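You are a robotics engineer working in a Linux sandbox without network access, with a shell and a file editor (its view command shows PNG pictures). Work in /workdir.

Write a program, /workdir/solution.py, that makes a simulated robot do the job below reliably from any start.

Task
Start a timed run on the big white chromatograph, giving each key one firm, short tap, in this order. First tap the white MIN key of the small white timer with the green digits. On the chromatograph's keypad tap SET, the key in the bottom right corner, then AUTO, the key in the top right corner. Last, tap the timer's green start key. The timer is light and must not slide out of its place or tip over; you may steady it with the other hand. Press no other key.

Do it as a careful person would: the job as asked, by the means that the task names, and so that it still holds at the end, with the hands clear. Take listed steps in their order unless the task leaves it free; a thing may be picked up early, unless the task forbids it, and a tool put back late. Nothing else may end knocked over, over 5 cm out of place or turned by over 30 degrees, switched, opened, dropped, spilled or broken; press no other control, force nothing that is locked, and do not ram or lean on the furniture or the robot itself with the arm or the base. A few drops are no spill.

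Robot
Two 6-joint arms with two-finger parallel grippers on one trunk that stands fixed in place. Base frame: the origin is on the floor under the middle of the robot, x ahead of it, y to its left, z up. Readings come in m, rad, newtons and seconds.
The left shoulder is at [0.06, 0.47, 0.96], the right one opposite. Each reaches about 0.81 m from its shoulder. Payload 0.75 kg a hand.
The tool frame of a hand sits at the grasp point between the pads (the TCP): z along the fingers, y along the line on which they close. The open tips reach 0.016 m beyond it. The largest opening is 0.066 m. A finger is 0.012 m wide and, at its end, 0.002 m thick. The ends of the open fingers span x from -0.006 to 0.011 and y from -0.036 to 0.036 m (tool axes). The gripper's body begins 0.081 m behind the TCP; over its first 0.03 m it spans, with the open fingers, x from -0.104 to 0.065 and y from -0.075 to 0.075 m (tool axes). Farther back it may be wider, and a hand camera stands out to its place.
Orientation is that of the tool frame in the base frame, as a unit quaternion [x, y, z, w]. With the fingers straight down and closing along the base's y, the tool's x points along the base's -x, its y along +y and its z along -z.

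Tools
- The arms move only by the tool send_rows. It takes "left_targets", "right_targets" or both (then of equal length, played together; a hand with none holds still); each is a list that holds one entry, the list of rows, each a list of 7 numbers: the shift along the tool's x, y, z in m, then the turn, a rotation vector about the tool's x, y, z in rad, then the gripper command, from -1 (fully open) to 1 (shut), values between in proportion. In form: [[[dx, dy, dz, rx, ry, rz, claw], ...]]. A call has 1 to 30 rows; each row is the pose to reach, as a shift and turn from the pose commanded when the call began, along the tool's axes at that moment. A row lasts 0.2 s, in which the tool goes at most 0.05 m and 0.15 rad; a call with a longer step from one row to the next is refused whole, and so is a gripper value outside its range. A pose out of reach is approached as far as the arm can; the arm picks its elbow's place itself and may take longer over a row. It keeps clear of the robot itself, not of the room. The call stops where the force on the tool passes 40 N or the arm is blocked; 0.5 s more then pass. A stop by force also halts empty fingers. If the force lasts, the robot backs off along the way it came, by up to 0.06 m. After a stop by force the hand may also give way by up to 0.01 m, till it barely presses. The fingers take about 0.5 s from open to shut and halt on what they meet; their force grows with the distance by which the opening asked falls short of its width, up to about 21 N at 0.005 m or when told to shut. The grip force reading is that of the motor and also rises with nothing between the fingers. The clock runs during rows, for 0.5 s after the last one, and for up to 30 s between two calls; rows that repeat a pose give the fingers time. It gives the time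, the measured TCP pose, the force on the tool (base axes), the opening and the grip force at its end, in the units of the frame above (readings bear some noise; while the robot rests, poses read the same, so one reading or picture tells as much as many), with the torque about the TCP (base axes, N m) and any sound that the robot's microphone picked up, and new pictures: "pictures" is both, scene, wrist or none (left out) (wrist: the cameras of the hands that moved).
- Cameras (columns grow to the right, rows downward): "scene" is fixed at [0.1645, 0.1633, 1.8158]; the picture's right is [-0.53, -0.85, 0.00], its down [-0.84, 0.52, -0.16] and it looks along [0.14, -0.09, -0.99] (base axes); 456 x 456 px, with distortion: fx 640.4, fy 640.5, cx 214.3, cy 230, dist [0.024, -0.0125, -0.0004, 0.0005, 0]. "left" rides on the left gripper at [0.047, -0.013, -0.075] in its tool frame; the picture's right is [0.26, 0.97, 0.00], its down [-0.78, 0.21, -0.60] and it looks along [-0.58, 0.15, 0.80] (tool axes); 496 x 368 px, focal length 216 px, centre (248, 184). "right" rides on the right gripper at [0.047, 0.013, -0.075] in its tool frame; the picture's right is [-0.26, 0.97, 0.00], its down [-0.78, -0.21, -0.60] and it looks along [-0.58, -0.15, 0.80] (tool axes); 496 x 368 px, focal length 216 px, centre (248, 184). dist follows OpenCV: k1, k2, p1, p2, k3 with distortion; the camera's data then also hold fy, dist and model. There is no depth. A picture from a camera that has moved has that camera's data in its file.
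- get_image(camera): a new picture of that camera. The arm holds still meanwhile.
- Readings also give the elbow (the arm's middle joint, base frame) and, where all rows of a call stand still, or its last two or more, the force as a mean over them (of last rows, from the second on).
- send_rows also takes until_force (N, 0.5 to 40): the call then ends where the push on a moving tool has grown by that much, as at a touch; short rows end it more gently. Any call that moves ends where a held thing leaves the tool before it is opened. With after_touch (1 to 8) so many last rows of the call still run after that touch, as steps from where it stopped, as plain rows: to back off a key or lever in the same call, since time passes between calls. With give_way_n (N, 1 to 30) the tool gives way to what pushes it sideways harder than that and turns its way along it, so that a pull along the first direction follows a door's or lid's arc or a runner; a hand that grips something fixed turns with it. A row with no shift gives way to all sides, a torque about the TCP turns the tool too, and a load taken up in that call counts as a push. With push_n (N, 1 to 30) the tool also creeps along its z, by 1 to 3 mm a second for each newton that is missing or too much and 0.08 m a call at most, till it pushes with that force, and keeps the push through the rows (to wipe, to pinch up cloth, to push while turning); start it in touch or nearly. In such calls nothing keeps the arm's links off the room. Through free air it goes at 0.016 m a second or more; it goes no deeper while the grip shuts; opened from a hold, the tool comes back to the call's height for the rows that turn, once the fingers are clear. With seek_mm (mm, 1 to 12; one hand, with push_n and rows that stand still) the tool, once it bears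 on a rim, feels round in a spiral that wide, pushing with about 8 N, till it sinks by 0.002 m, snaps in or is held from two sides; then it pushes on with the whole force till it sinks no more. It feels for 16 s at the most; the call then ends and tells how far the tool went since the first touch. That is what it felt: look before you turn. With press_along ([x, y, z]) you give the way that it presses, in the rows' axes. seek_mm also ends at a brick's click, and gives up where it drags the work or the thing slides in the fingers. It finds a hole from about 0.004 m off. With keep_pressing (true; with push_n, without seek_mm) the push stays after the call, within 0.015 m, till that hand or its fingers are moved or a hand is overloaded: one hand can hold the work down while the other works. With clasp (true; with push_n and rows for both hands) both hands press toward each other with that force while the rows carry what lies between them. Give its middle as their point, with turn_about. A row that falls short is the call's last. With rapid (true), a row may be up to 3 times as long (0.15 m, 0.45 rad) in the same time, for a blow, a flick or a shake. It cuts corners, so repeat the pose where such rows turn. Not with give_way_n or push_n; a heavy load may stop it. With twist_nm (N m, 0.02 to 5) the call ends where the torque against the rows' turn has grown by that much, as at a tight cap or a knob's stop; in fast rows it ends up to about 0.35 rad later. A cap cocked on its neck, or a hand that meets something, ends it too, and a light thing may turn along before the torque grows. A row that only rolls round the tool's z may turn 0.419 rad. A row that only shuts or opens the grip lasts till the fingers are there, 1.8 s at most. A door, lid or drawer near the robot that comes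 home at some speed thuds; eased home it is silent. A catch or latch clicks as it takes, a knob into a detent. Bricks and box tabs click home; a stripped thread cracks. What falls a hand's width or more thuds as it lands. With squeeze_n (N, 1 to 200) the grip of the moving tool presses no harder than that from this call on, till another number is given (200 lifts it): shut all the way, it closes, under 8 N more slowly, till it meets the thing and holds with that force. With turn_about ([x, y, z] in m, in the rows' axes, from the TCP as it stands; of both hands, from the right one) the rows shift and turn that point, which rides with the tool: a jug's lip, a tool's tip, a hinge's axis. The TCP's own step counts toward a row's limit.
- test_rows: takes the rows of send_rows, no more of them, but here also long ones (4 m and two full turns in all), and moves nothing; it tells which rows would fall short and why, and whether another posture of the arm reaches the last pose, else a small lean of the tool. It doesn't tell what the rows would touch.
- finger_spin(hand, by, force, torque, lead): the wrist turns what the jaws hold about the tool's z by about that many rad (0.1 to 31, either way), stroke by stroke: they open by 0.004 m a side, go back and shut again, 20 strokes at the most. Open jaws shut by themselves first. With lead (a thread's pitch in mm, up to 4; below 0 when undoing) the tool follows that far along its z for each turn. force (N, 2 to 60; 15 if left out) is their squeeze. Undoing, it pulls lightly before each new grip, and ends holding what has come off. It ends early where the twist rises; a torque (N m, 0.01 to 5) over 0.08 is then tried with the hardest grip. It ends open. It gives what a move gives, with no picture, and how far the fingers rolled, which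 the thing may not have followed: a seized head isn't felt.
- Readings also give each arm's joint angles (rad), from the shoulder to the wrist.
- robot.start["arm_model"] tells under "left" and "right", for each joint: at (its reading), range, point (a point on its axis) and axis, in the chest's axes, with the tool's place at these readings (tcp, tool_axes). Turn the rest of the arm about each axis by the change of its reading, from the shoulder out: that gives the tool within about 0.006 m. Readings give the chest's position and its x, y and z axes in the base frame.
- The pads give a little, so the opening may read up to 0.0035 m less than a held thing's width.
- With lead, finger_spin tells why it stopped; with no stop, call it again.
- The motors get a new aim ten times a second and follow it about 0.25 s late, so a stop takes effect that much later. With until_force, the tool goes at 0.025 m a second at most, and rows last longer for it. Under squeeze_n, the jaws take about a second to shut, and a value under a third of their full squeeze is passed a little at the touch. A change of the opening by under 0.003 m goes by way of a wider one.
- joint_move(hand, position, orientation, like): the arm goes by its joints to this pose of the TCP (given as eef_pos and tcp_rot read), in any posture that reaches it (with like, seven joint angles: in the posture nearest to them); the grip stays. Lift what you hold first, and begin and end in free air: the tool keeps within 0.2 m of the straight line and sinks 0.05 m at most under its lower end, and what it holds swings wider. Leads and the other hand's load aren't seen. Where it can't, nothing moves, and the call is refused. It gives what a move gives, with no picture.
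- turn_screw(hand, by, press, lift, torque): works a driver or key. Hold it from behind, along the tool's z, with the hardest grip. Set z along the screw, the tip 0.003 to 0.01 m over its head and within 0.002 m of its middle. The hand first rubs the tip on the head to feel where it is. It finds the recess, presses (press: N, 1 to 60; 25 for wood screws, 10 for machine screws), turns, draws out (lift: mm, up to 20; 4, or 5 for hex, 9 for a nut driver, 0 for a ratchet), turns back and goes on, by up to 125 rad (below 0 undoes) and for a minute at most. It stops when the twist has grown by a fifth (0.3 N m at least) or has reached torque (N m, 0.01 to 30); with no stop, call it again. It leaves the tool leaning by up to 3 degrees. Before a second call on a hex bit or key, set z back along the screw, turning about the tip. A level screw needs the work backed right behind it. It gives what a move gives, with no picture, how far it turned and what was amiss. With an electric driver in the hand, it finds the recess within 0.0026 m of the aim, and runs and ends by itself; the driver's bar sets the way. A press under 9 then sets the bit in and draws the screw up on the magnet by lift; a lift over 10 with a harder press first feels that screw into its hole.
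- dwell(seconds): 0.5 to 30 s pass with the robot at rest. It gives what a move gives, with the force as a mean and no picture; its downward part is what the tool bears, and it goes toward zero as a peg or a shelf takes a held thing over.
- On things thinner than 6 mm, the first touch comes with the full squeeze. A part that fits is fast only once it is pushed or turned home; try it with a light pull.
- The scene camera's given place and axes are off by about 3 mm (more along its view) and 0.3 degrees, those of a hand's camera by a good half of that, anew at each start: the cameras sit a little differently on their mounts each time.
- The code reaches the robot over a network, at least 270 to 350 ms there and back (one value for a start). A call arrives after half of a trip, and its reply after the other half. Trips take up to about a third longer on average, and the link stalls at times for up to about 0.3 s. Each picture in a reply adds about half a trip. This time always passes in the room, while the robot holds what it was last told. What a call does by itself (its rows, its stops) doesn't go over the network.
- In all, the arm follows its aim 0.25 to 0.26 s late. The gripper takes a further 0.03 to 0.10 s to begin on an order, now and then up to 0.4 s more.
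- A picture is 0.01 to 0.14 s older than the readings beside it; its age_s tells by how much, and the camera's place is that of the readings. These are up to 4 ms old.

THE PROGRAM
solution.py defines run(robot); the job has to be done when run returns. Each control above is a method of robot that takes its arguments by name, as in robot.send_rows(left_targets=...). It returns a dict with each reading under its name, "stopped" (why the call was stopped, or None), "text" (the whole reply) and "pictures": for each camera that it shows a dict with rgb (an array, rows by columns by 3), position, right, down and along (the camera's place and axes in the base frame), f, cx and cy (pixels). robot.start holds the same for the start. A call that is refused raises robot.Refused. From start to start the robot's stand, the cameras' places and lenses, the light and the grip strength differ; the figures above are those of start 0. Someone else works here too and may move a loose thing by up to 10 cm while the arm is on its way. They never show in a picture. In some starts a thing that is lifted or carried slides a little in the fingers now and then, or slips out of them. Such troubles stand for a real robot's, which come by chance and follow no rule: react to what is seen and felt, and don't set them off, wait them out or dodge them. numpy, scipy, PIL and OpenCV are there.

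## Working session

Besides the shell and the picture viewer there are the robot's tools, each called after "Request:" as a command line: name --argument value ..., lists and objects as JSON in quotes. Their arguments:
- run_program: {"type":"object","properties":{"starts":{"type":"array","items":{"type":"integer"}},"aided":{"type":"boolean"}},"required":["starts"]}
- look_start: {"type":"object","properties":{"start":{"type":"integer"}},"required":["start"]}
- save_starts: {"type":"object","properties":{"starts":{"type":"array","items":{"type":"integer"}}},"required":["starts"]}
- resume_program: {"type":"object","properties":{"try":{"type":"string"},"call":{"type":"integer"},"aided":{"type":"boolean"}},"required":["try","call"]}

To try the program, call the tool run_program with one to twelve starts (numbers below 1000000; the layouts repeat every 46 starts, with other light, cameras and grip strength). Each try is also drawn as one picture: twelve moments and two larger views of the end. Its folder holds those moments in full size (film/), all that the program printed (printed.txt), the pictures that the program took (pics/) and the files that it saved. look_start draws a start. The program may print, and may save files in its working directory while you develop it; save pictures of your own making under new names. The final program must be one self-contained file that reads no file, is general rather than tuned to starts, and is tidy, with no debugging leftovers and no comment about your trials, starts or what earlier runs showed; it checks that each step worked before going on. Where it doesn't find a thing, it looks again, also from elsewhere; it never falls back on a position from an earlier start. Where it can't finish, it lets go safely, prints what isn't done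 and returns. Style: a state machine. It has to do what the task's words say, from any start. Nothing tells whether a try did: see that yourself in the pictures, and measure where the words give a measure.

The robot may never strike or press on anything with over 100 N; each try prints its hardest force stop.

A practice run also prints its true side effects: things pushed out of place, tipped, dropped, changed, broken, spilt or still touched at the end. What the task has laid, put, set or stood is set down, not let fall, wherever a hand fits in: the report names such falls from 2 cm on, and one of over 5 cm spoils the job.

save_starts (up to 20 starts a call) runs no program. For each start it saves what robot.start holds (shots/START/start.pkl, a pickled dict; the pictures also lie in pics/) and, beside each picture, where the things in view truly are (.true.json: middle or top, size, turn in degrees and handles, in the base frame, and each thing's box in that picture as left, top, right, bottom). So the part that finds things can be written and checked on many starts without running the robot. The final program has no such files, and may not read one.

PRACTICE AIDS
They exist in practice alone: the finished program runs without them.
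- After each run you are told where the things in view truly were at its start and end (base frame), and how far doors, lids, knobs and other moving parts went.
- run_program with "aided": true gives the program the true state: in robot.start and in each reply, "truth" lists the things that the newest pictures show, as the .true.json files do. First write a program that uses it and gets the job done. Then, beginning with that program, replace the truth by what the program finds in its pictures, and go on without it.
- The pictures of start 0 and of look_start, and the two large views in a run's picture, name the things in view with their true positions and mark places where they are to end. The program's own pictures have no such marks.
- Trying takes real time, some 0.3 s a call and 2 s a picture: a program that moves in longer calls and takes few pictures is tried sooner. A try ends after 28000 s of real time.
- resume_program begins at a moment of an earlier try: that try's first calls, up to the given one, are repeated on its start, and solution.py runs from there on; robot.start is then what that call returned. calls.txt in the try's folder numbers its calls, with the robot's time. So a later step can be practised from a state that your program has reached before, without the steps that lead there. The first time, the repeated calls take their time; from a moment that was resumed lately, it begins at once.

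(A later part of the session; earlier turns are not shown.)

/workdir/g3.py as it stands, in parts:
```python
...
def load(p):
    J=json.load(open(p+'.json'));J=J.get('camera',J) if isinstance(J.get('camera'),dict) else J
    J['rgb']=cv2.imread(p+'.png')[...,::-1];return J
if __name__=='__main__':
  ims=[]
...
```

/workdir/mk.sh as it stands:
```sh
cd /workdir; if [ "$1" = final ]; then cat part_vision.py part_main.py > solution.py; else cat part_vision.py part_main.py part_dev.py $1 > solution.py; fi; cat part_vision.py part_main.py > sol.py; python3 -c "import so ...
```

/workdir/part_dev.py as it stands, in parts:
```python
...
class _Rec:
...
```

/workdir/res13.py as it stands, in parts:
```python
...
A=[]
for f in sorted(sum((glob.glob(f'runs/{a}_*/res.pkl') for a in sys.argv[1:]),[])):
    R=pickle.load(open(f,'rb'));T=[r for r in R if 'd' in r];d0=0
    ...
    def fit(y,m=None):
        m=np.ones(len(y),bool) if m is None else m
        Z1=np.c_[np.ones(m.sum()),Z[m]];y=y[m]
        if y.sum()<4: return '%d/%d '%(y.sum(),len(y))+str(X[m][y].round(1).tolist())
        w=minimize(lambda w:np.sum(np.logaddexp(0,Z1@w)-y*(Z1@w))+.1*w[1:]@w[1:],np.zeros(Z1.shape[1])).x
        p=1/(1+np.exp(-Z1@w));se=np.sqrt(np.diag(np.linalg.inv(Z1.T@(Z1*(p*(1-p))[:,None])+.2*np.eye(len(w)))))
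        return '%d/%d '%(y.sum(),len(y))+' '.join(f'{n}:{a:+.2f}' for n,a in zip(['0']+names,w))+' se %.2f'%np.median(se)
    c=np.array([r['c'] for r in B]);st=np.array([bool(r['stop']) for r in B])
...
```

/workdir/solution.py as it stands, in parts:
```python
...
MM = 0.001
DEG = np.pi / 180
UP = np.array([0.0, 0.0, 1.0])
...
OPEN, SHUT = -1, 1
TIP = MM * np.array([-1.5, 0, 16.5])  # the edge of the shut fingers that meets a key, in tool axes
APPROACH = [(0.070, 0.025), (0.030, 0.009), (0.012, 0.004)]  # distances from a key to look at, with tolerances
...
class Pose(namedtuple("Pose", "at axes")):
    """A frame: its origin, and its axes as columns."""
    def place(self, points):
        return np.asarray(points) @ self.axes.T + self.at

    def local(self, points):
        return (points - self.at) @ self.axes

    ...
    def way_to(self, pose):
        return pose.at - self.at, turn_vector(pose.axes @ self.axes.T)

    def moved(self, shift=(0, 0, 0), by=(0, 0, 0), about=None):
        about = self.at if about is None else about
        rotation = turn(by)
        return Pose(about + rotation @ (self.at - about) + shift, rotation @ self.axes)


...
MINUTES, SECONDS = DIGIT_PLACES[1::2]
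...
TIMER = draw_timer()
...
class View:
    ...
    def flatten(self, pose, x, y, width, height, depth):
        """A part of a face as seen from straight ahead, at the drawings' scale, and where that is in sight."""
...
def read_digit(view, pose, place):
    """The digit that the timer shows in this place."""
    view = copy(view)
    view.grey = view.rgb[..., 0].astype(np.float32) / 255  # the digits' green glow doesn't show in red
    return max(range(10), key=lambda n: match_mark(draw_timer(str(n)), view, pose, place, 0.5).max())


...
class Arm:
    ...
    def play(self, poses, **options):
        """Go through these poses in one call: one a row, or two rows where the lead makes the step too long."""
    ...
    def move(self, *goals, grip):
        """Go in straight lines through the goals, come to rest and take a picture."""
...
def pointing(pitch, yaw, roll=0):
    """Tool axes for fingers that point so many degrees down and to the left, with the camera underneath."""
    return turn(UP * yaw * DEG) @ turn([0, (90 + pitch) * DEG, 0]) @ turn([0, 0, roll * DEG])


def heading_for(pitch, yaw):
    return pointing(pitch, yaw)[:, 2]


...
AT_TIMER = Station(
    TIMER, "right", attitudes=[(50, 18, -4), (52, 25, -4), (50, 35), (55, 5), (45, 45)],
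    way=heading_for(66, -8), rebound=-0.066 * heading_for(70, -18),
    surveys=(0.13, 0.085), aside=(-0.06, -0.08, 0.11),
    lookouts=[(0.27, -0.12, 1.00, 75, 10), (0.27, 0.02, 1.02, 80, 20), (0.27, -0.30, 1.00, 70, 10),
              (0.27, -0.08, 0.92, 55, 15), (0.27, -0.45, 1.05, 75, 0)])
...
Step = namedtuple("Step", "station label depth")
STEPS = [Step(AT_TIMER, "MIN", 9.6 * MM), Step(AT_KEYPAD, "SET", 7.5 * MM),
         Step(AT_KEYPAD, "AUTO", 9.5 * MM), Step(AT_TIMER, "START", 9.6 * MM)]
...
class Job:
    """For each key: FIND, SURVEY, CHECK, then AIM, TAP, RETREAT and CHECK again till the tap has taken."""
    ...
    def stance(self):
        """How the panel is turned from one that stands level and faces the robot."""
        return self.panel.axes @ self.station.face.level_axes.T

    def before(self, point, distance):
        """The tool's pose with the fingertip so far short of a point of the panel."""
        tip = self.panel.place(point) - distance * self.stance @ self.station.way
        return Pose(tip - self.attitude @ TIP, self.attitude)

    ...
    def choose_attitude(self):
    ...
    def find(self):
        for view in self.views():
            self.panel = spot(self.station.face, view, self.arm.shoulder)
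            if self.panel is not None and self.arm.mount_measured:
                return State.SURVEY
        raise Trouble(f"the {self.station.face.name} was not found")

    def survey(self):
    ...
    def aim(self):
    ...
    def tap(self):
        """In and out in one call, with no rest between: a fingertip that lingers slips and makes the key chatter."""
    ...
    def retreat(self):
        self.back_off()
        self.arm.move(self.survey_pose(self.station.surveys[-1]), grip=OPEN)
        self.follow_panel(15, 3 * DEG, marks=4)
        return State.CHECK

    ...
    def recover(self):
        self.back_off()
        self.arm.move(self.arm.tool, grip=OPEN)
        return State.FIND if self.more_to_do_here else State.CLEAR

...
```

View /workdir/tmp/a.png

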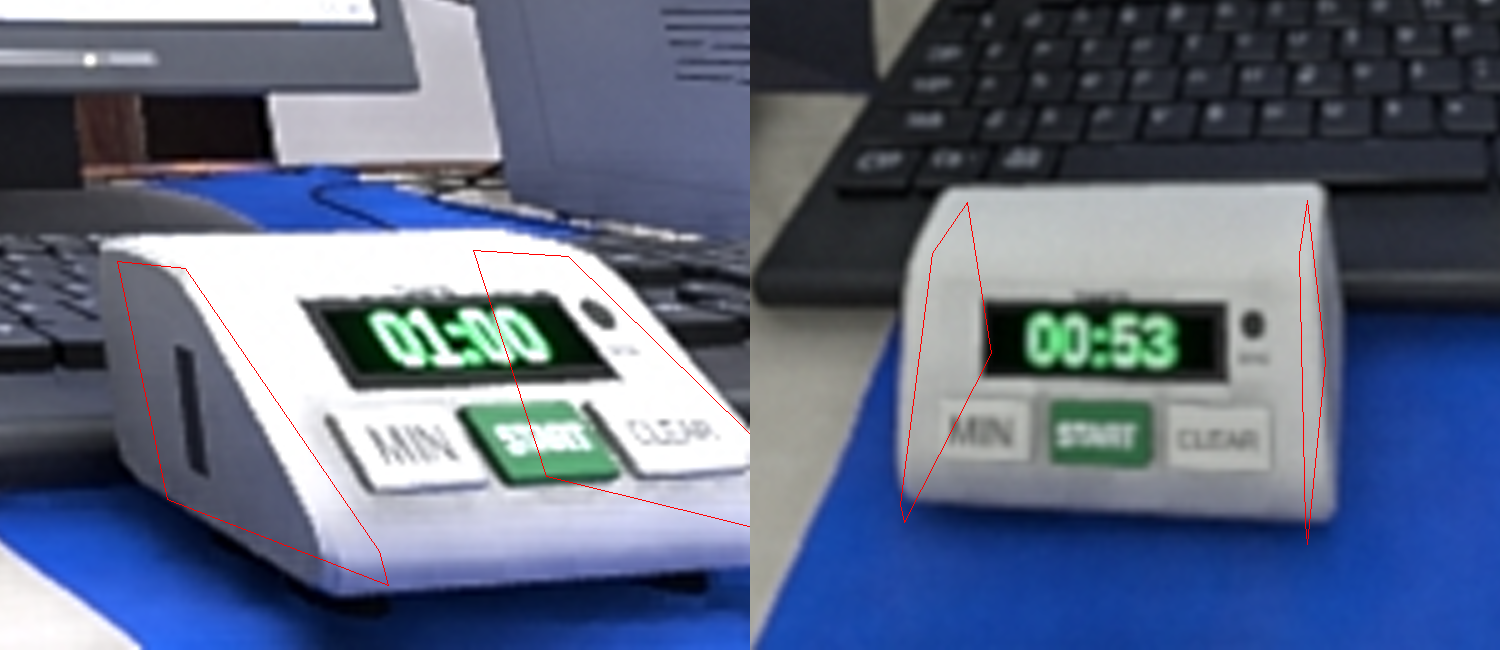

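```bash
cd /workdir && cp solution.py final_v37.py && cat > x15.py <<'E'

def _experiment(robot,N,draw,tapper=None):
    r=_Rec(robot);res=[];G=globals()
    rng=np.random.default_rng(int(abs(robot.start['pictures']['scene']['position'][0])*1e6)+N)
    j=Job(r);FULL=list(APPROACH);K0={k:v.copy() for k,v in TIMER.keys.items()};a=j.arm
    def truth():
        T={t['name']:np.array(t['centre']) for t in r.log[-1][2].get('truth') or [] if 'centre' in t}
        return np.array([T['timer min key'],T['timer start key']])
    def reset():
        j.station=AT_TIMER;j.steps=[STEPS[0]];j.find();j.survey()
    def once(label,P,first):
        j.station=AT_TIMER._replace(attitudes=[(P['pitch'],P['yaw'],P['roll'])],way=heading_for(P['way'],P['wy']),rebound=-P['ol']*MM*heading_for(P['ow'],P['oy']))
        TIMER.keys[label]=K0[label]+MM*np.array([P.get('side',0),-P.get('up',0),0])
        j.steps=[Step(j.station,label,P['depth']*MM)];G['PRESS_STEP']=P['step']*MM;j.taps=0
        j.choose_attitude();t0=truth()
        if not first:
            b=a.tool;g=j.before(j.key,.06);sh,by=b.way_to(g);n=int(max(np.linalg.norm(by)/.08,np.linalg.norm(sh)/.02))+1;a.grip=SHUT
            a.play([b.moved(sh*k/n,by*k/n) for k in range(1,n+1)]+[g]*3)
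        APPROACH[:]=FULL if first else FULL[1:]
        j.aim();tip=(j.panel.local(a.tool.place(TIP))-j.key)/MM;lean=a.lean.copy()
        tapper(j,P) if tapper else j.tap()
        o=r.log[-1][2]
        x=dict(k=label,P=P,c=(o.get('heard') or '').count('click'),heard=o.get('heard'),stop=o['stopped'],tip=tip,lean=lean,rows=r.log[-1][1],t0=t0);res.append(x)
        j.retreat();x.update(d=read_digit(a.view,j.panel,MINUTES),t1=truth(),im=(a.view.flatten(j.panel,0,-20,44,18,0)[0][::2,::2]*255).clip(0,255).astype(np.uint8))
        del r.log[:-1];_pk.dump(res,open('res.pkl','wb'))
    def drag(shift,by):
        R=j.stance@pointing(50,0);top=j.panel.at+j.stance@(MM*np.array([42,0,33]))
        at=lambda h:Pose(top+UP*h*MM-R@TIP,R)
        a.move(at(30),grip=OPEN)
        a.play([at(h) for h in(18,8,2,-3,-6,-6)]+[at(-6).moved(shift*k/6,UP*by*k/6,top) for k in(1,2,3,4,5,6,6,6)]+[at(h).moved(shift,UP*by,top) for h in(5,20,40)])
        j.panel=j.panel.moved(shift,UP*by,top);j.station=AT_TIMER;j.survey()
    bad=0;first=True;home=None;count=0
    for n in range(N):
        P=draw(rng)
        try:
            if first: reset()
            for _ in range(2):
                t=truth();home=t[1] if home is None else home;d=(t[1]-home)/MM;h=np.arctan2(t[1,0]-t[0,0],t[0,1]-t[1,1])
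                if d[0]>-4 or abs(d[1])>12 or abs(h)>5*DEG:
                    drag(MM*np.array([-20-d[0],-8-d[1],0]),3*DEG-h);res.append(dict(k='drag',t0=t,t1=truth()))
            if count>=80:
                once('CLEAR',dict(P,depth=10.5),first);count=0
            once('MIN',P,first);first=False;count+=1
        except Exception as e:
            bad+=1;first=True;res.append(dict(k='err',e=_tb.format_exc()[-300:],P=P))
            if bad>N/10+2: break
            try: j.recover()
            except Exception: pass
    _pk.dump(res,open('res.pkl','wb'))
E
cat > x15a.py <<'E'

def run(robot):
    def draw(rng):
        U=rng.uniform
        return dict(pitch=U(45,55),yaw=U(10,25),roll=U(-12,2),way=U(56,74),wy=U(-25,8),depth=U(9,12.5),step=U(4,10),ow=U(55,78),oy=U(-35,-3),ol=U(50,85),up=U(-2,2.5))
    _experiment(robot,14,draw)
E
sh mk.sh "x15.py x15a.py"
```

```text
(no output)
```

Request:
run_program --starts '[308,102]' --aided true

```text
start 308: the program ran to its end; ended at 490 s after 186 calls; force stops 2, the hardest at 40 N; side effects: none; picture: runs/038_start308/film.png
truly, at the start (base frame, m): timer min key middle [0.501, -0.05, 0.738], slid to -0.0 (shut 0.0, open 0.002); set key on the white chromatograph middle [0.432, 0.138, 0.837], slid to -0.0 (shut 0.0, open 0.002); auto key on the white chromatograph middle [0.432, 0.138, 1.017], slid to -0.0 (shut 0.0, open 0.002); timer start key middle [0.501, -0.08, 0.738], slid to -0.0 (shut 0.0, open 0.002); stop key on the white chromatograph middle [0.432, 0.184, 1.017], slid to -0.0 (shut 0.0, open 0.002); start key on the white chromatograph middle [0.432, 0.23, 1.017], slid to -0.0 (shut 0.0, open 0.002); cool key on the white chromatograph middle [0.432, 0.184, 0.981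], slid to -0.0 (shut 0.0, open 0.002); heat key on the white chromatograph middle [0.432, 0.23, 0.981], slid to -0.0 (shut 0.0, open 0.002); ignite key on the white chromatograph middle [0.432, 0.138, 0.981], slid to -0.0 (shut 0.0, open 0.002); eight key on the white chromatograph middle [0.432, 0.184, 0.945], slid to -0.0 (shut 0.0, open 0.002); seven key on the white chromatograph middle [0.432, 0.23, 0.945], slid to -0.0 (shut 0.0, open 0.002); nine key on the white chromatograph middle [0.432, 0.138, 0.945], slid to -0.0 (shut 0.0, open 0.002); wash vial middle [0.505, 0.15, 1.223], turned -91.0 degrees; five key on the white chromatograph middle [0.432, 0.184, 0.909], slid to -0.0 (shut 0.0, open 0.002); four key on the white chromatograph middle [0.432, 0.23, 0.909], slid to -0.0 (shut 0.0, open 0.002); six key on the white chromatograph middle [0.432, 0.138, 0.909], slid to -0.0 (shut 0.0, open 0.002)
truly, at the end (base frame, m): timer min key middle [0.508, -0.055, 0.738], slid to -0.0 (shut 0.0, open 0.002); set key on the white chromatograph middle [0.432, 0.138, 0.837], slid to -0.0 (shut 0.0, open 0.002); auto key on the white chromatograph middle [0.432, 0.138, 1.017], slid to -0.0 (shut 0.0, open 0.002); timer start key middle [0.506, -0.085, 0.738], slid to -0.0 (shut 0.0, open 0.002); timer clear key middle [0.505, -0.115, 0.738], slid to -0.0 (shut 0.0, open 0.002); bench timer middle [0.53, -0.086, 0.737], turned -93.0 degrees; space key on the keyboard middle [0.604, -0.11, 0.728], slid to -0.0 (shut 0.0, open 0.003); stop key on the white chromatograph middle [0.432, 0.184, 1.017], slid to -0.0 (shut 0.0, open 0.002); start key on the white chromatograph middle [0.432, 0.23, 1.017], slid to -0.0 (shut 0.0, open 0.002); left alt key on the keyboard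 middle [0.606, -0.025, 0.728], slid to -0.0 (shut 0.0, open 0.003); b key on the keyboard middle [0.625, -0.095, 0.728], slid to -0.0 (shut 0.0, open 0.003); v key on the keyboard middle [0.625, -0.075, 0.728], slid to -0.0 (shut 0.0, open 0.003); n key on the keyboard middle [0.624, -0.116, 0.728], slid to -0.0 (shut 0.0, open 0.003); c key on the keyboard middle [0.626, -0.054, 0.728], slid to -0.0 (shut 0.0, open 0.003); m key on the keyboard middle [0.623, -0.136, 0.728], slid to -0.0 (shut 0.0, open 0.003); left fn key on the keyboard middle [0.607, 0.0, 0.728], slid to -0.0 (shut 0.0, open 0.003)
truly, parts that move: timer min key slides from 0 (shut) to 2 (open) mm: -0 at the start, -0 to 0.5 on the way, -0 at the end; set key on the white chromatograph slides from 0 (shut) to 2 (open) mm: -0 at the start, -0 to -0 on the way, -0 at the end; auto key on the white chromatograph slides from 0 (shut) to 2 (open) mm: -0 at the start, -0 to -0 on the way, -0 at the end; timer start key slides from 0 (shut) to 2 (open) mm: -0 at the start, -0 to -0 on the way, -0 at the end; stop key on the white chromatograph slides from 0 (shut) to 2 (open) mm: -0 at the start, -0 to -0 on the way, -0 at the end; start key on the white chromatograph slides from 0 (shut) to 2 (open) mm: -0 at the start, -0 to -0 on the way, -0 at the end; cool key on the white chromatograph slides from 0 (shut) to 2 (open) mm: -0 at the start, -0 to -0 on the way, -0 at the end; heat key on the white chromatograph slides from 0 (shut) to 2 (open) mm: -0 at the start, -0 to -0 on the way, -0 at the end

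start 102: the program ran to its end; ended at 492 s after 186 calls; force stops 1, the hardest at 40 N; side effects: none; picture: runs/038_start102/film.png
truly, at the start (base frame, m): timer min key middle [0.551, -0.05, 0.738], slid to -0.0 (shut 0.0, open 0.002); set key on the white chromatograph middle [0.482, 0.138, 0.837], slid to -0.0 (shut 0.0, open 0.002); auto key on the white chromatograph middle [0.482, 0.138, 1.017], slid to -0.0 (shut 0.0, open 0.002); timer start key middle [0.551, -0.08, 0.738], slid to -0.0 (shut 0.0, open 0.002); stop key on the white chromatograph middle [0.482, 0.184, 1.017], slid to -0.0 (shut 0.0, open 0.002); start key on the white chromatograph middle [0.482, 0.23, 1.017], slid to -0.0 (shut 0.0, open 0.002); cool key on the white chromatograph middle [0.482, 0.184, 0.981], slid to -0.0 (shut 0.0, open 0.002); ignite key on the white chromatograph middle [0.482, 0.138, 0.981], slid to -0.0 (shut 0.0, open 0.002); heat key on the white chromatograph middle [0.482, 0.23, 0.981], slid to -0.0 (shut 0.0, open 0.002); eight key on the white chromatograph middle [0.482, 0.184, 0.945], slid to -0.0 (shut 0.0, open 0.002); nine key on the white chromatograph middle [0.482, 0.138, 0.945], slid to -0.0 (shut 0.0, open 0.002); seven key on the white chromatograph middle [0.482, 0.23, 0.945], slid to -0.0 (shut 0.0, open 0.002); wash vial middle [0.555, 0.15, 1.223], turned -91.0 degrees; five key on the white chromatograph middle [0.482, 0.184, 0.909], slid to -0.0 (shut 0.0, open 0.002); six key on the white chromatograph middle [0.482, 0.138, 0.909], slid to -0.0 (shut 0.0, open 0.002); four key on the white chromatograph middle [0.482, 0.23, 0.909], slid to -0.0 (shut 0.0, open 0.002)
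truly, at the end (base frame, m): timer min key middle [0.56, -0.055, 0.738], slid to -0.0 (shut 0.0, open 0.002); set key on the white chromatograph middle [0.482, 0.138, 0.837], slid to -0.0 (shut 0.0, open 0.002); auto key on the white chromatograph middle [0.482, 0.138, 1.017], slid to -0.0 (shut 0.0, open 0.002); timer start key middle [0.558, -0.085, 0.738], slid to -0.0 (shut 0.0, open 0.002); timer clear key middle [0.557, -0.115, 0.738], slid to -0.0 (shut 0.0, open 0.002); bench timer middle [0.582, -0.086, 0.737], turned -93.0 degrees; space key on the keyboard middle [0.655, -0.11, 0.728], slid to -0.0 (shut 0.0, open 0.003); left alt key on the keyboard middle [0.658, -0.025, 0.728], slid to -0.0 (shut 0.0, open 0.003); b key on the keyboard middle [0.676, -0.095, 0.728], slid to -0.0 (shut 0.0, open 0.003); n key on the keyboard middle [0.676, -0.115, 0.728], slid to -0.0 (shut 0.0, open 0.003); v key on the keyboard middle [0.677, -0.074, 0.728], slid to -0.0 (shut 0.0, open 0.003); m key on the keyboard middle [0.675, -0.136, 0.728], slid to -0.0 (shut 0.0, open 0.003); c key on the keyboard middle [0.678, -0.054, 0.728], slid to -0.0 (shut 0.0, open 0.003); left fn key on the keyboard middle [0.659, 0.001, 0.728], slid to -0.0 (shut 0.0, open 0.003); comma key on the keyboard middle [0.674, -0.156, 0.728], slid to -0.0 (shut 0.0, open 0.003); x key on the keyboard middle [0.678, -0.033, 0.728], slid to -0.0 (shut 0.0, open 0.003)
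truly, parts that move: timer min key slides from 0 (shut) to 2 (open) mm: -0 at the start, -0 to 0.6 on the way, -0 at the end; set key on the white chromatograph slides from 0 (shut) to 2 (open) mm: -0 at the start, -0 to -0 on the way, -0 at the end; auto key on the white chromatograph slides from 0 (shut) to 2 (open) mm: -0 at the start, -0 to -0 on the way, -0 at the end; timer start key slides from 0 (shut) to 2 (open) mm: -0 at the start, -0 to -0 on the way, -0 at the end; stop key on the white chromatograph slides from 0 (shut) to 2 (open) mm: -0 at the start, -0 to -0 on the way, -0 at the end; start key on the white chromatograph slides from 0 (shut) to 2 (open) mm: -0 at the start, -0 to -0 on the way, -0 at the end; cool key on the white chromatograph slides from 0 (shut) to 2 (open) mm: -0 at the start, -0 to -0 on the way, -0 at the end; ignite key on the white chromatograph slides from 0 (shut) to 2 (open) mm: -0 at the start, -0 to -0 on the way, -0 at the end
```

```bash
cd /workdir && python3 - <<'E'
import pickle,glob,numpy as np
np.set_printoptions(precision=0,suppress=True,linewidth=200)
for f in sorted(glob.glob('runs/038*/res.pkl')):
    for r in pickle.load(open(f,'rb'))[:14]:
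        print(r['k'],r.get('e') or ((r['t1']-r['t0']).ravel()[[0,1,3,4]]*1000,r.get('c'),r.get('d'),r.get('stop'),r.get('heard')))
E
```

```text
drag (array([3., 0., 2., 0.]), None, None, None, None)
drag (array([ 0., -2.,  0., -2.]), None, None, None, None)
MIN (array([1., 1., 1., 1.]), 1, 1, None, 'click')
drag (array([ 0., -1.,  0., -1.]), None, None, None, None)
drag (array([ 0., -1.,  0., -1.]), None, None, None, None)
MIN (array([1., 1., 1., 1.]), 1, 2, None, 'click')
drag (array([ 0., -1.,  0., -1.]), None, None, None, None)
drag (array([0., 0., 0., 0.]), None, None, None, None)
MIN (array([ 1., -2.,  1., -2.]), 4, 3, 'stopped in row 3 (right hand): the force on the tool passed its limit at 40 N (the readings are from after the stop); the commanded pose is now the measured one', 'click, click, click, click')
drag (array([0., 0., 0., 0.]), None, None, None, None)
drag (array([0., 0., 0., 0.]), None, None, None, None)
MIN (array([1., 1., 1., 1.]), 1, 4, None, 'click')
drag (array([ 0., -1.,  0., -1.]), None, None, None, None)
drag (array([ 0., -1.,  0., -1.]), None, None, None, None)
drag (array([1., 0., 1., 0.]), None, None, None, None)
drag (array([2., 0., 1., 0.]), None, None, None, None)
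MIN (array([1., 0., 0., 0.]), 1, 1, None, 'click')
drag (array([0., 0., 0., 0.]), None, None, None, None)
drag (array([0., 0., 0., 0.]), None, None, None, None)
MIN (array([0., 0., 0., 1.]), 1, 2, None, 'click')
drag (array([-1., -2.,  1., -3.]), None, None, None, None)
drag (array([0., 1., 0., 1.]), None, None, None, None)
MIN (array([1., 0., 0., 0.]), 2, 3, None, 'click, click')
drag (array([0., 0., 0., 0.]), None, None, None, None)
drag (array([1., 0., 0., 0.]), None, None, None, None)
MIN (array([0., 0., 0., 0.]), 1, 4, None, 'click')
drag (array([0., 0., 1., 0.]), None, None, None, None)
drag (array([ 0., -1.,  0., -1.]), None, None, None, None)
```

View /workdir/runs/038_start308/film.png

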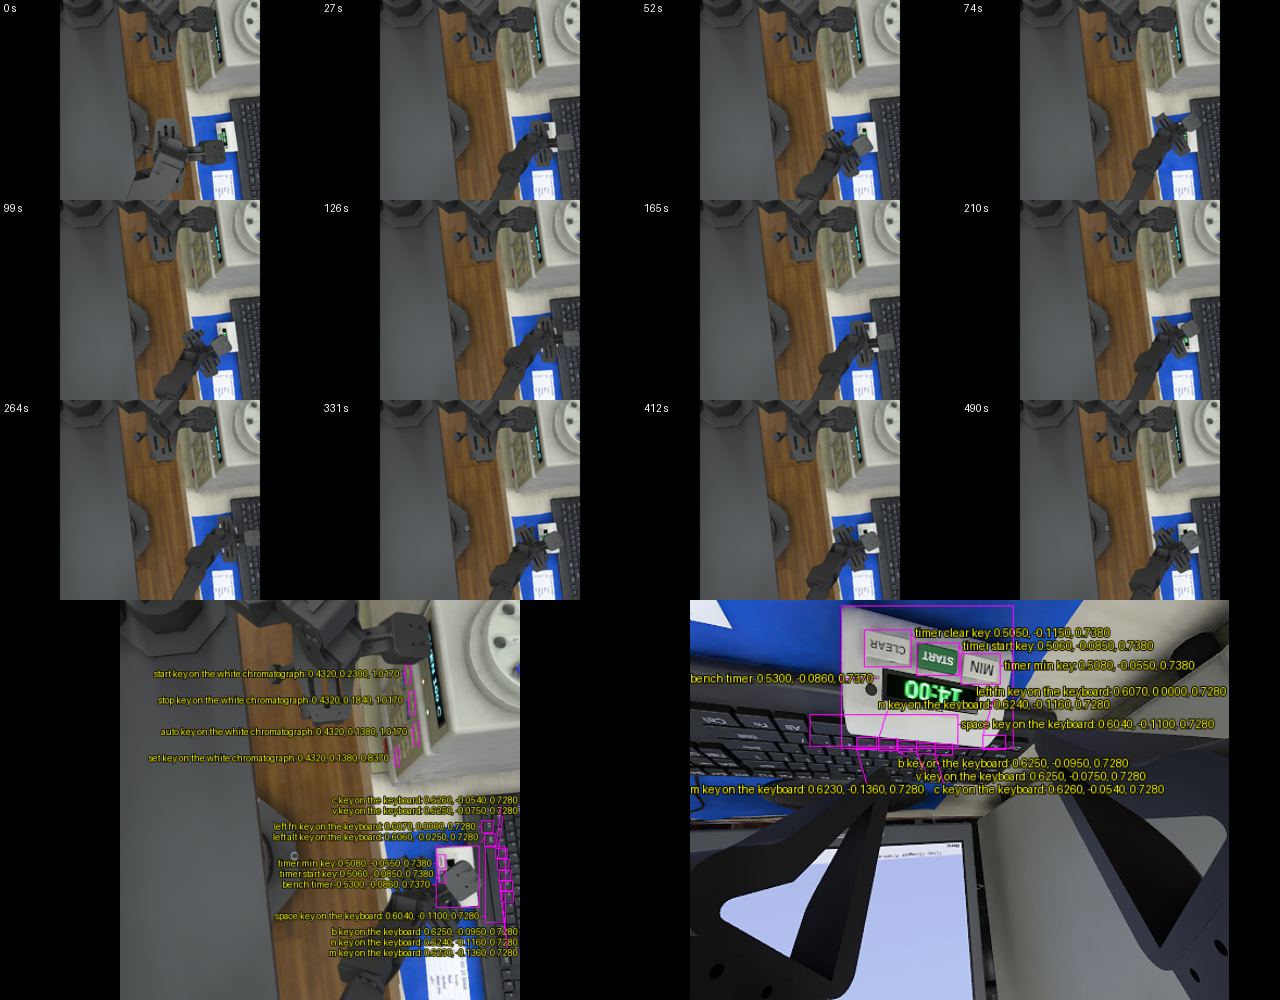

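```bash
cd /workdir && python3 - <<'E'
s=open('x15.py').read()
i=s.index("        R=j.stance@pointing(50,0)");k=s.index("        j.panel=j.panel.moved(shift")
s=s[:i]+'''        R=j.stance@pointing(52,0);top=j.panel.at+j.stance@(MM*np.array([52,0,30]))
        at=lambda h:Pose(top+UP*h*MM-R@TIP,R)
        a.move(at(30),at(6),grip=OPEN)
        o=a.play([at(4)]*8+[at(4).moved(shift*k/8,UP*by*k/8,top) for k in(1,2,3,4,5,6,7,8,8,8)],push_n=5,press_along=(-UP@a.tool.axes).tolist())
        res.append(dict(k='top',e=str((a.tool.place(TIP)-j.panel.at)/MM)+str(o['stopped'])))
        a.play([a.tool.moved(UP*h*MM) for h in(15,30,40,40)])
'''+s[k:]
open('x15.py','w').write(s)
E
sed -i 's/_experiment(robot,14/_experiment(robot,3/' x15a.py; sh mk.sh "x15.py x15a.py"; cat > r15s.py <<'E'
import pickle,glob,numpy as np,sys
np.set_printoptions(precision=0,suppress=True,linewidth=200)
for f in sorted(glob.glob(f'runs/{sys.argv[1]}*/res.pkl')):
    for r in pickle.load(open(f,'rb'))[:14]:
        print(r['k'],r.get('e') or ((r['t1']-r['t0']).ravel()[[0,1,3,4]]*1000,r.get('c'),r.get('d')))
E
```

```text
(no output)
```

Request:
run_program --starts '[102]' --aided true

```text
start 102: the program ran to its end; ended at 126 s after 47 calls; force stops 0; side effects: none; picture: runs/039_start102/film.png
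truly, at the start (base frame, m): timer min key middle [0.551, -0.05, 0.738], slid to -0.0 (shut 0.0, open 0.002); set key on the white chromatograph middle [0.482, 0.138, 0.837], slid to -0.0 (shut 0.0, open 0.002); auto key on the white chromatograph middle [0.482, 0.138, 1.017], slid to -0.0 (shut 0.0, open 0.002); timer start key middle [0.551, -0.08, 0.738], slid to -0.0 (shut 0.0, open 0.002); stop key on the white chromatograph middle [0.482, 0.184, 1.017], slid to -0.0 (shut 0.0, open 0.002); start key on the white chromatograph middle [0.482, 0.23, 1.017], slid to -0.0 (shut 0.0, open 0.002); cool key on the white chromatograph middle [0.482, 0.184, 0.981], slid to -0.0 (shut 0.0, open 0.002); ignite key on the white chromatograph middle [0.482, 0.138, 0.981], slid to -0.0 (shut 0.0, open 0.002); heat key on the white chromatograph middle [0.482, 0.23, 0.981], slid to -0.0 (shut 0.0, open 0.002); eight key on the white chromatograph middle [0.482, 0.184, 0.945], slid to -0.0 (shut 0.0, open 0.002); nine key on the white chromatograph middle [0.482, 0.138, 0.945], slid to -0.0 (shut 0.0, open 0.002); seven key on the white chromatograph middle [0.482, 0.23, 0.945], slid to -0.0 (shut 0.0, open 0.002); wash vial middle [0.555, 0.15, 1.223], turned -91.0 degrees; five key on the white chromatograph middle [0.482, 0.184, 0.909], slid to -0.0 (shut 0.0, open 0.002); six key on the white chromatograph middle [0.482, 0.138, 0.909], slid to -0.0 (shut 0.0, open 0.002); four key on the white chromatograph middle [0.482, 0.23, 0.909], slid to -0.0 (shut 0.0, open 0.002)
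truly, at the end (base frame, m): timer min key middle [0.555, -0.053, 0.738], slid to -0.0 (shut 0.0, open 0.002); set key on the white chromatograph middle [0.482, 0.138, 0.837], slid to -0.0 (shut 0.0, open 0.002); auto key on the white chromatograph middle [0.482, 0.138, 1.017], slid to -0.0 (shut 0.0, open 0.002); timer start key middle [0.554, -0.083, 0.738], slid to -0.0 (shut 0.0, open 0.002); timer clear key middle [0.553, -0.113, 0.738], slid to -0.0 (shut 0.0, open 0.002); bench timer middle [0.578, -0.084, 0.737], turned -92.0 degrees; space key on the keyboard middle [0.651, -0.11, 0.728], slid to -0.0 (shut 0.0, open 0.003); left alt key on the keyboard middle [0.653, -0.026, 0.728], slid to -0.0 (shut 0.0, open 0.003); v key on the keyboard middle [0.672, -0.075, 0.728], slid to -0.0 (shut 0.0, open 0.003); b key on the keyboard middle [0.672, -0.096, 0.728], slid to -0.0 (shut 0.0, open 0.003); left fn key on the keyboard middle [0.653, 0.0, 0.728], slid to -0.0 (shut 0.0, open 0.003); c key on the keyboard middle [0.673, -0.055, 0.728], slid to -0.0 (shut 0.0, open 0.003); n key on the keyboard middle [0.672, -0.116, 0.728], slid to -0.0 (shut 0.0, open 0.003); x key on the keyboard middle [0.673, -0.034, 0.728], slid to -0.0 (shut 0.0, open 0.003); m key on the keyboard middle [0.671, -0.137, 0.728], slid to -0.0 (shut 0.0, open 0.003); z key on the keyboard middle [0.674, -0.014, 0.728], slid to -0.0 (shut 0.0, open 0.003)
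truly, parts that move: timer min key slides from 0 (shut) to 2 (open) mm: -0 at the start, -0 to -0 on the way, -0 at the end; set key on the white chromatograph slides from 0 (shut) to 2 (open) mm: -0 at the start, -0 to -0 on the way, -0 at the end; auto key on the white chromatograph slides from 0 (shut) to 2 (open) mm: -0 at the start, -0 to -0 on the way, -0 at the end; timer start key slides from 0 (shut) to 2 (open) mm: -0 at the start, -0 to -0 on the way, -0 at the end; stop key on the white chromatograph slides from 0 (shut) to 2 (open) mm: -0 at the start, -0 to -0 on the way, -0 at the end; start key on the white chromatograph slides from 0 (shut) to 2 (open) mm: -0 at the start, -0 to -0 on the way, -0 at the end; cool key on the white chromatograph slides from 0 (shut) to 2 (open) mm: -0 at the start, -0 to -0 on the way, -0 at the end; ignite key on the white chromatograph slides from 0 (shut) to 2 (open) mm: -0 at the start, -0 to -0 on the way, -0 at the end
```

```bash
cd /workdir && python3 r15s.py 039
```

```text
top [47.0514311  -1.4170883  36.02419165]None
drag (array([3., 0., 1., 1.]), None, None)
top [45.52838251 -3.92641619 35.71595561]None
drag (array([ 1., -1.,  2., -2.]), None, None)
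MIN (array([0., 0., 0., 0.]), 1, 1)
top [44.45723345 -2.88740541 34.43281209]None
drag (array([ 0., -1.,  0., -1.]), None, None)
top [46.13251273 -1.58501517 35.3895852 ]None
drag (array([0., 0., 0., 0.]), None, None)
MIN (array([0., 0., 0., 0.]), 1, 2)
top [46.38601857 -2.45468295 35.79770276]None
drag (array([ 0., -1.,  0.,  0.]), None, None)
top [48.21811524 -1.25560033 35.97640333]None
drag (array([ 0.,  0.,  0., -1.]), None, None)
```

```bash
cd /workdir && python3 - <<'E'
s=open('x15.py').read()
i=s.index("    def drag(");k=s.index("    bad=0")
s=s[:i]+s[k:]
i=s.index("            for _ in range(2):");k=s.index("            if count>=80")
s=s[:i]+s[k:]
open('x15.py','w').write(s)
E
sed -i 's/_experiment(robot,3/_experiment(robot,300/; s/depth=U(9,12.5)/depth=U(9,12)/' x15a.py; sh mk.sh "x15.py x15a.py"
cat > res15.py <<'E'
import pickle,sys,glob,numpy as np,collections
from scipy.optimize import minimize
def load(runs,quiet=False):
    A=[]
    for f in sorted(sum((glob.glob(f'runs/{a}_*/res.pkl') for a in runs),[])):
        R=pickle.load(open(f,'rb'));T=[r for r in R if 'c' in r];d0=0
        for i,r in enumerate(T):
            if 'd' not in r: d0=None;continue
            if r['k']=='CLEAR': d0=r['d'];continue
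            if d0 is not None:
                if r['d']==8 and (r['d']-d0)%10!=1:
                    for m in (1,2,3):
                        if i+m<len(T) and T[i+m].get('d') not in(None,8):
                            if (T[i+m]['d']-d0)%10==m+1: r['d']=(d0+1)%10
                            break
                r['inc']=(r['d']-d0)%10;r['P']=dict(r['P'],n=i);r['run']=f;A.append(r)
            d0=r['d']
        T=[r for r in T if 'inc' in r]
        if not quiet: print(f.split('/')[1],'clicks',np.bincount([r['c'] for r in T]),'counts',np.bincount([r['inc'] for r in T]),'stops',sum(bool(r['stop']) for r in T),'errs',sum('e' in r for r in R),'drift',((T[-1]['t1']-T[0]['t0'])[:,:2].ravel()*1000).round())
    return A
def report(B,show=()):
    names=[n for n in B[0]['P'] if np.std([r['P'][n] for r in B])>1e-6];X=np.array([[r['P'][n] for n in names] for r in B]);Z=(X-X.mean(0))/X.std(0)
    def fit(y):
        Z1=np.c_[np.ones(len(y)),Z]
        if y.sum()<4: return '%d/%d '%(y.sum(),len(y))+str(X[y].round(1).tolist())
        w=minimize(lambda w:np.sum(np.logaddexp(0,Z1@w)-y*(Z1@w))+.1*w[1:]@w[1:],np.zeros(Z1.shape[1])).x
        p=1/(1+np.exp(-Z1@w));se=np.sqrt(np.diag(np.linalg.inv(Z1.T@(Z1*(p*(1-p))[:,None])+.2*np.eye(len(w)))))
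        return '%d/%d '%(y.sum(),len(y))+' '.join(f'{n}:{a:+.2f}' for n,a in zip(['0']+names,w))+' se %.2f'%np.median(se)
    c=np.array([r['c'] for r in B]);st=np.array([bool(r['stop']) for r in B]);inc=np.array([r['inc'] for r in B])
    for n,y in(('noclick',c==0),('2click',c>1),('stop',st),('miss',inc==0),('2count',inc>1)): print(n,fit(y))
    for i,n in enumerate(names):
        if n in show:
            q=np.quantile(X[:,i],np.linspace(0,1,6));print(' ',n,' | '.join('%.1f: z%d c%d s%d m%d d%d'%((q[a]+q[a+1])/2,(c[m]==0).sum(),(c[m]>1).sum(),st[m].sum(),(inc[m]==0).sum(),(inc[m]>1).sum()) for a in range(5) for m in [(X[:,i]>=q[a])&(X[:,i]<=q[a+1])]))
    print(sorted(collections.Counter(zip(c.tolist(),inc.tolist(),st.astype(int).tolist())).items()))
if __name__=='__main__': report(load(sys.argv[1].split(',')),sys.argv[2:])
E
```

```text
(no output)
```

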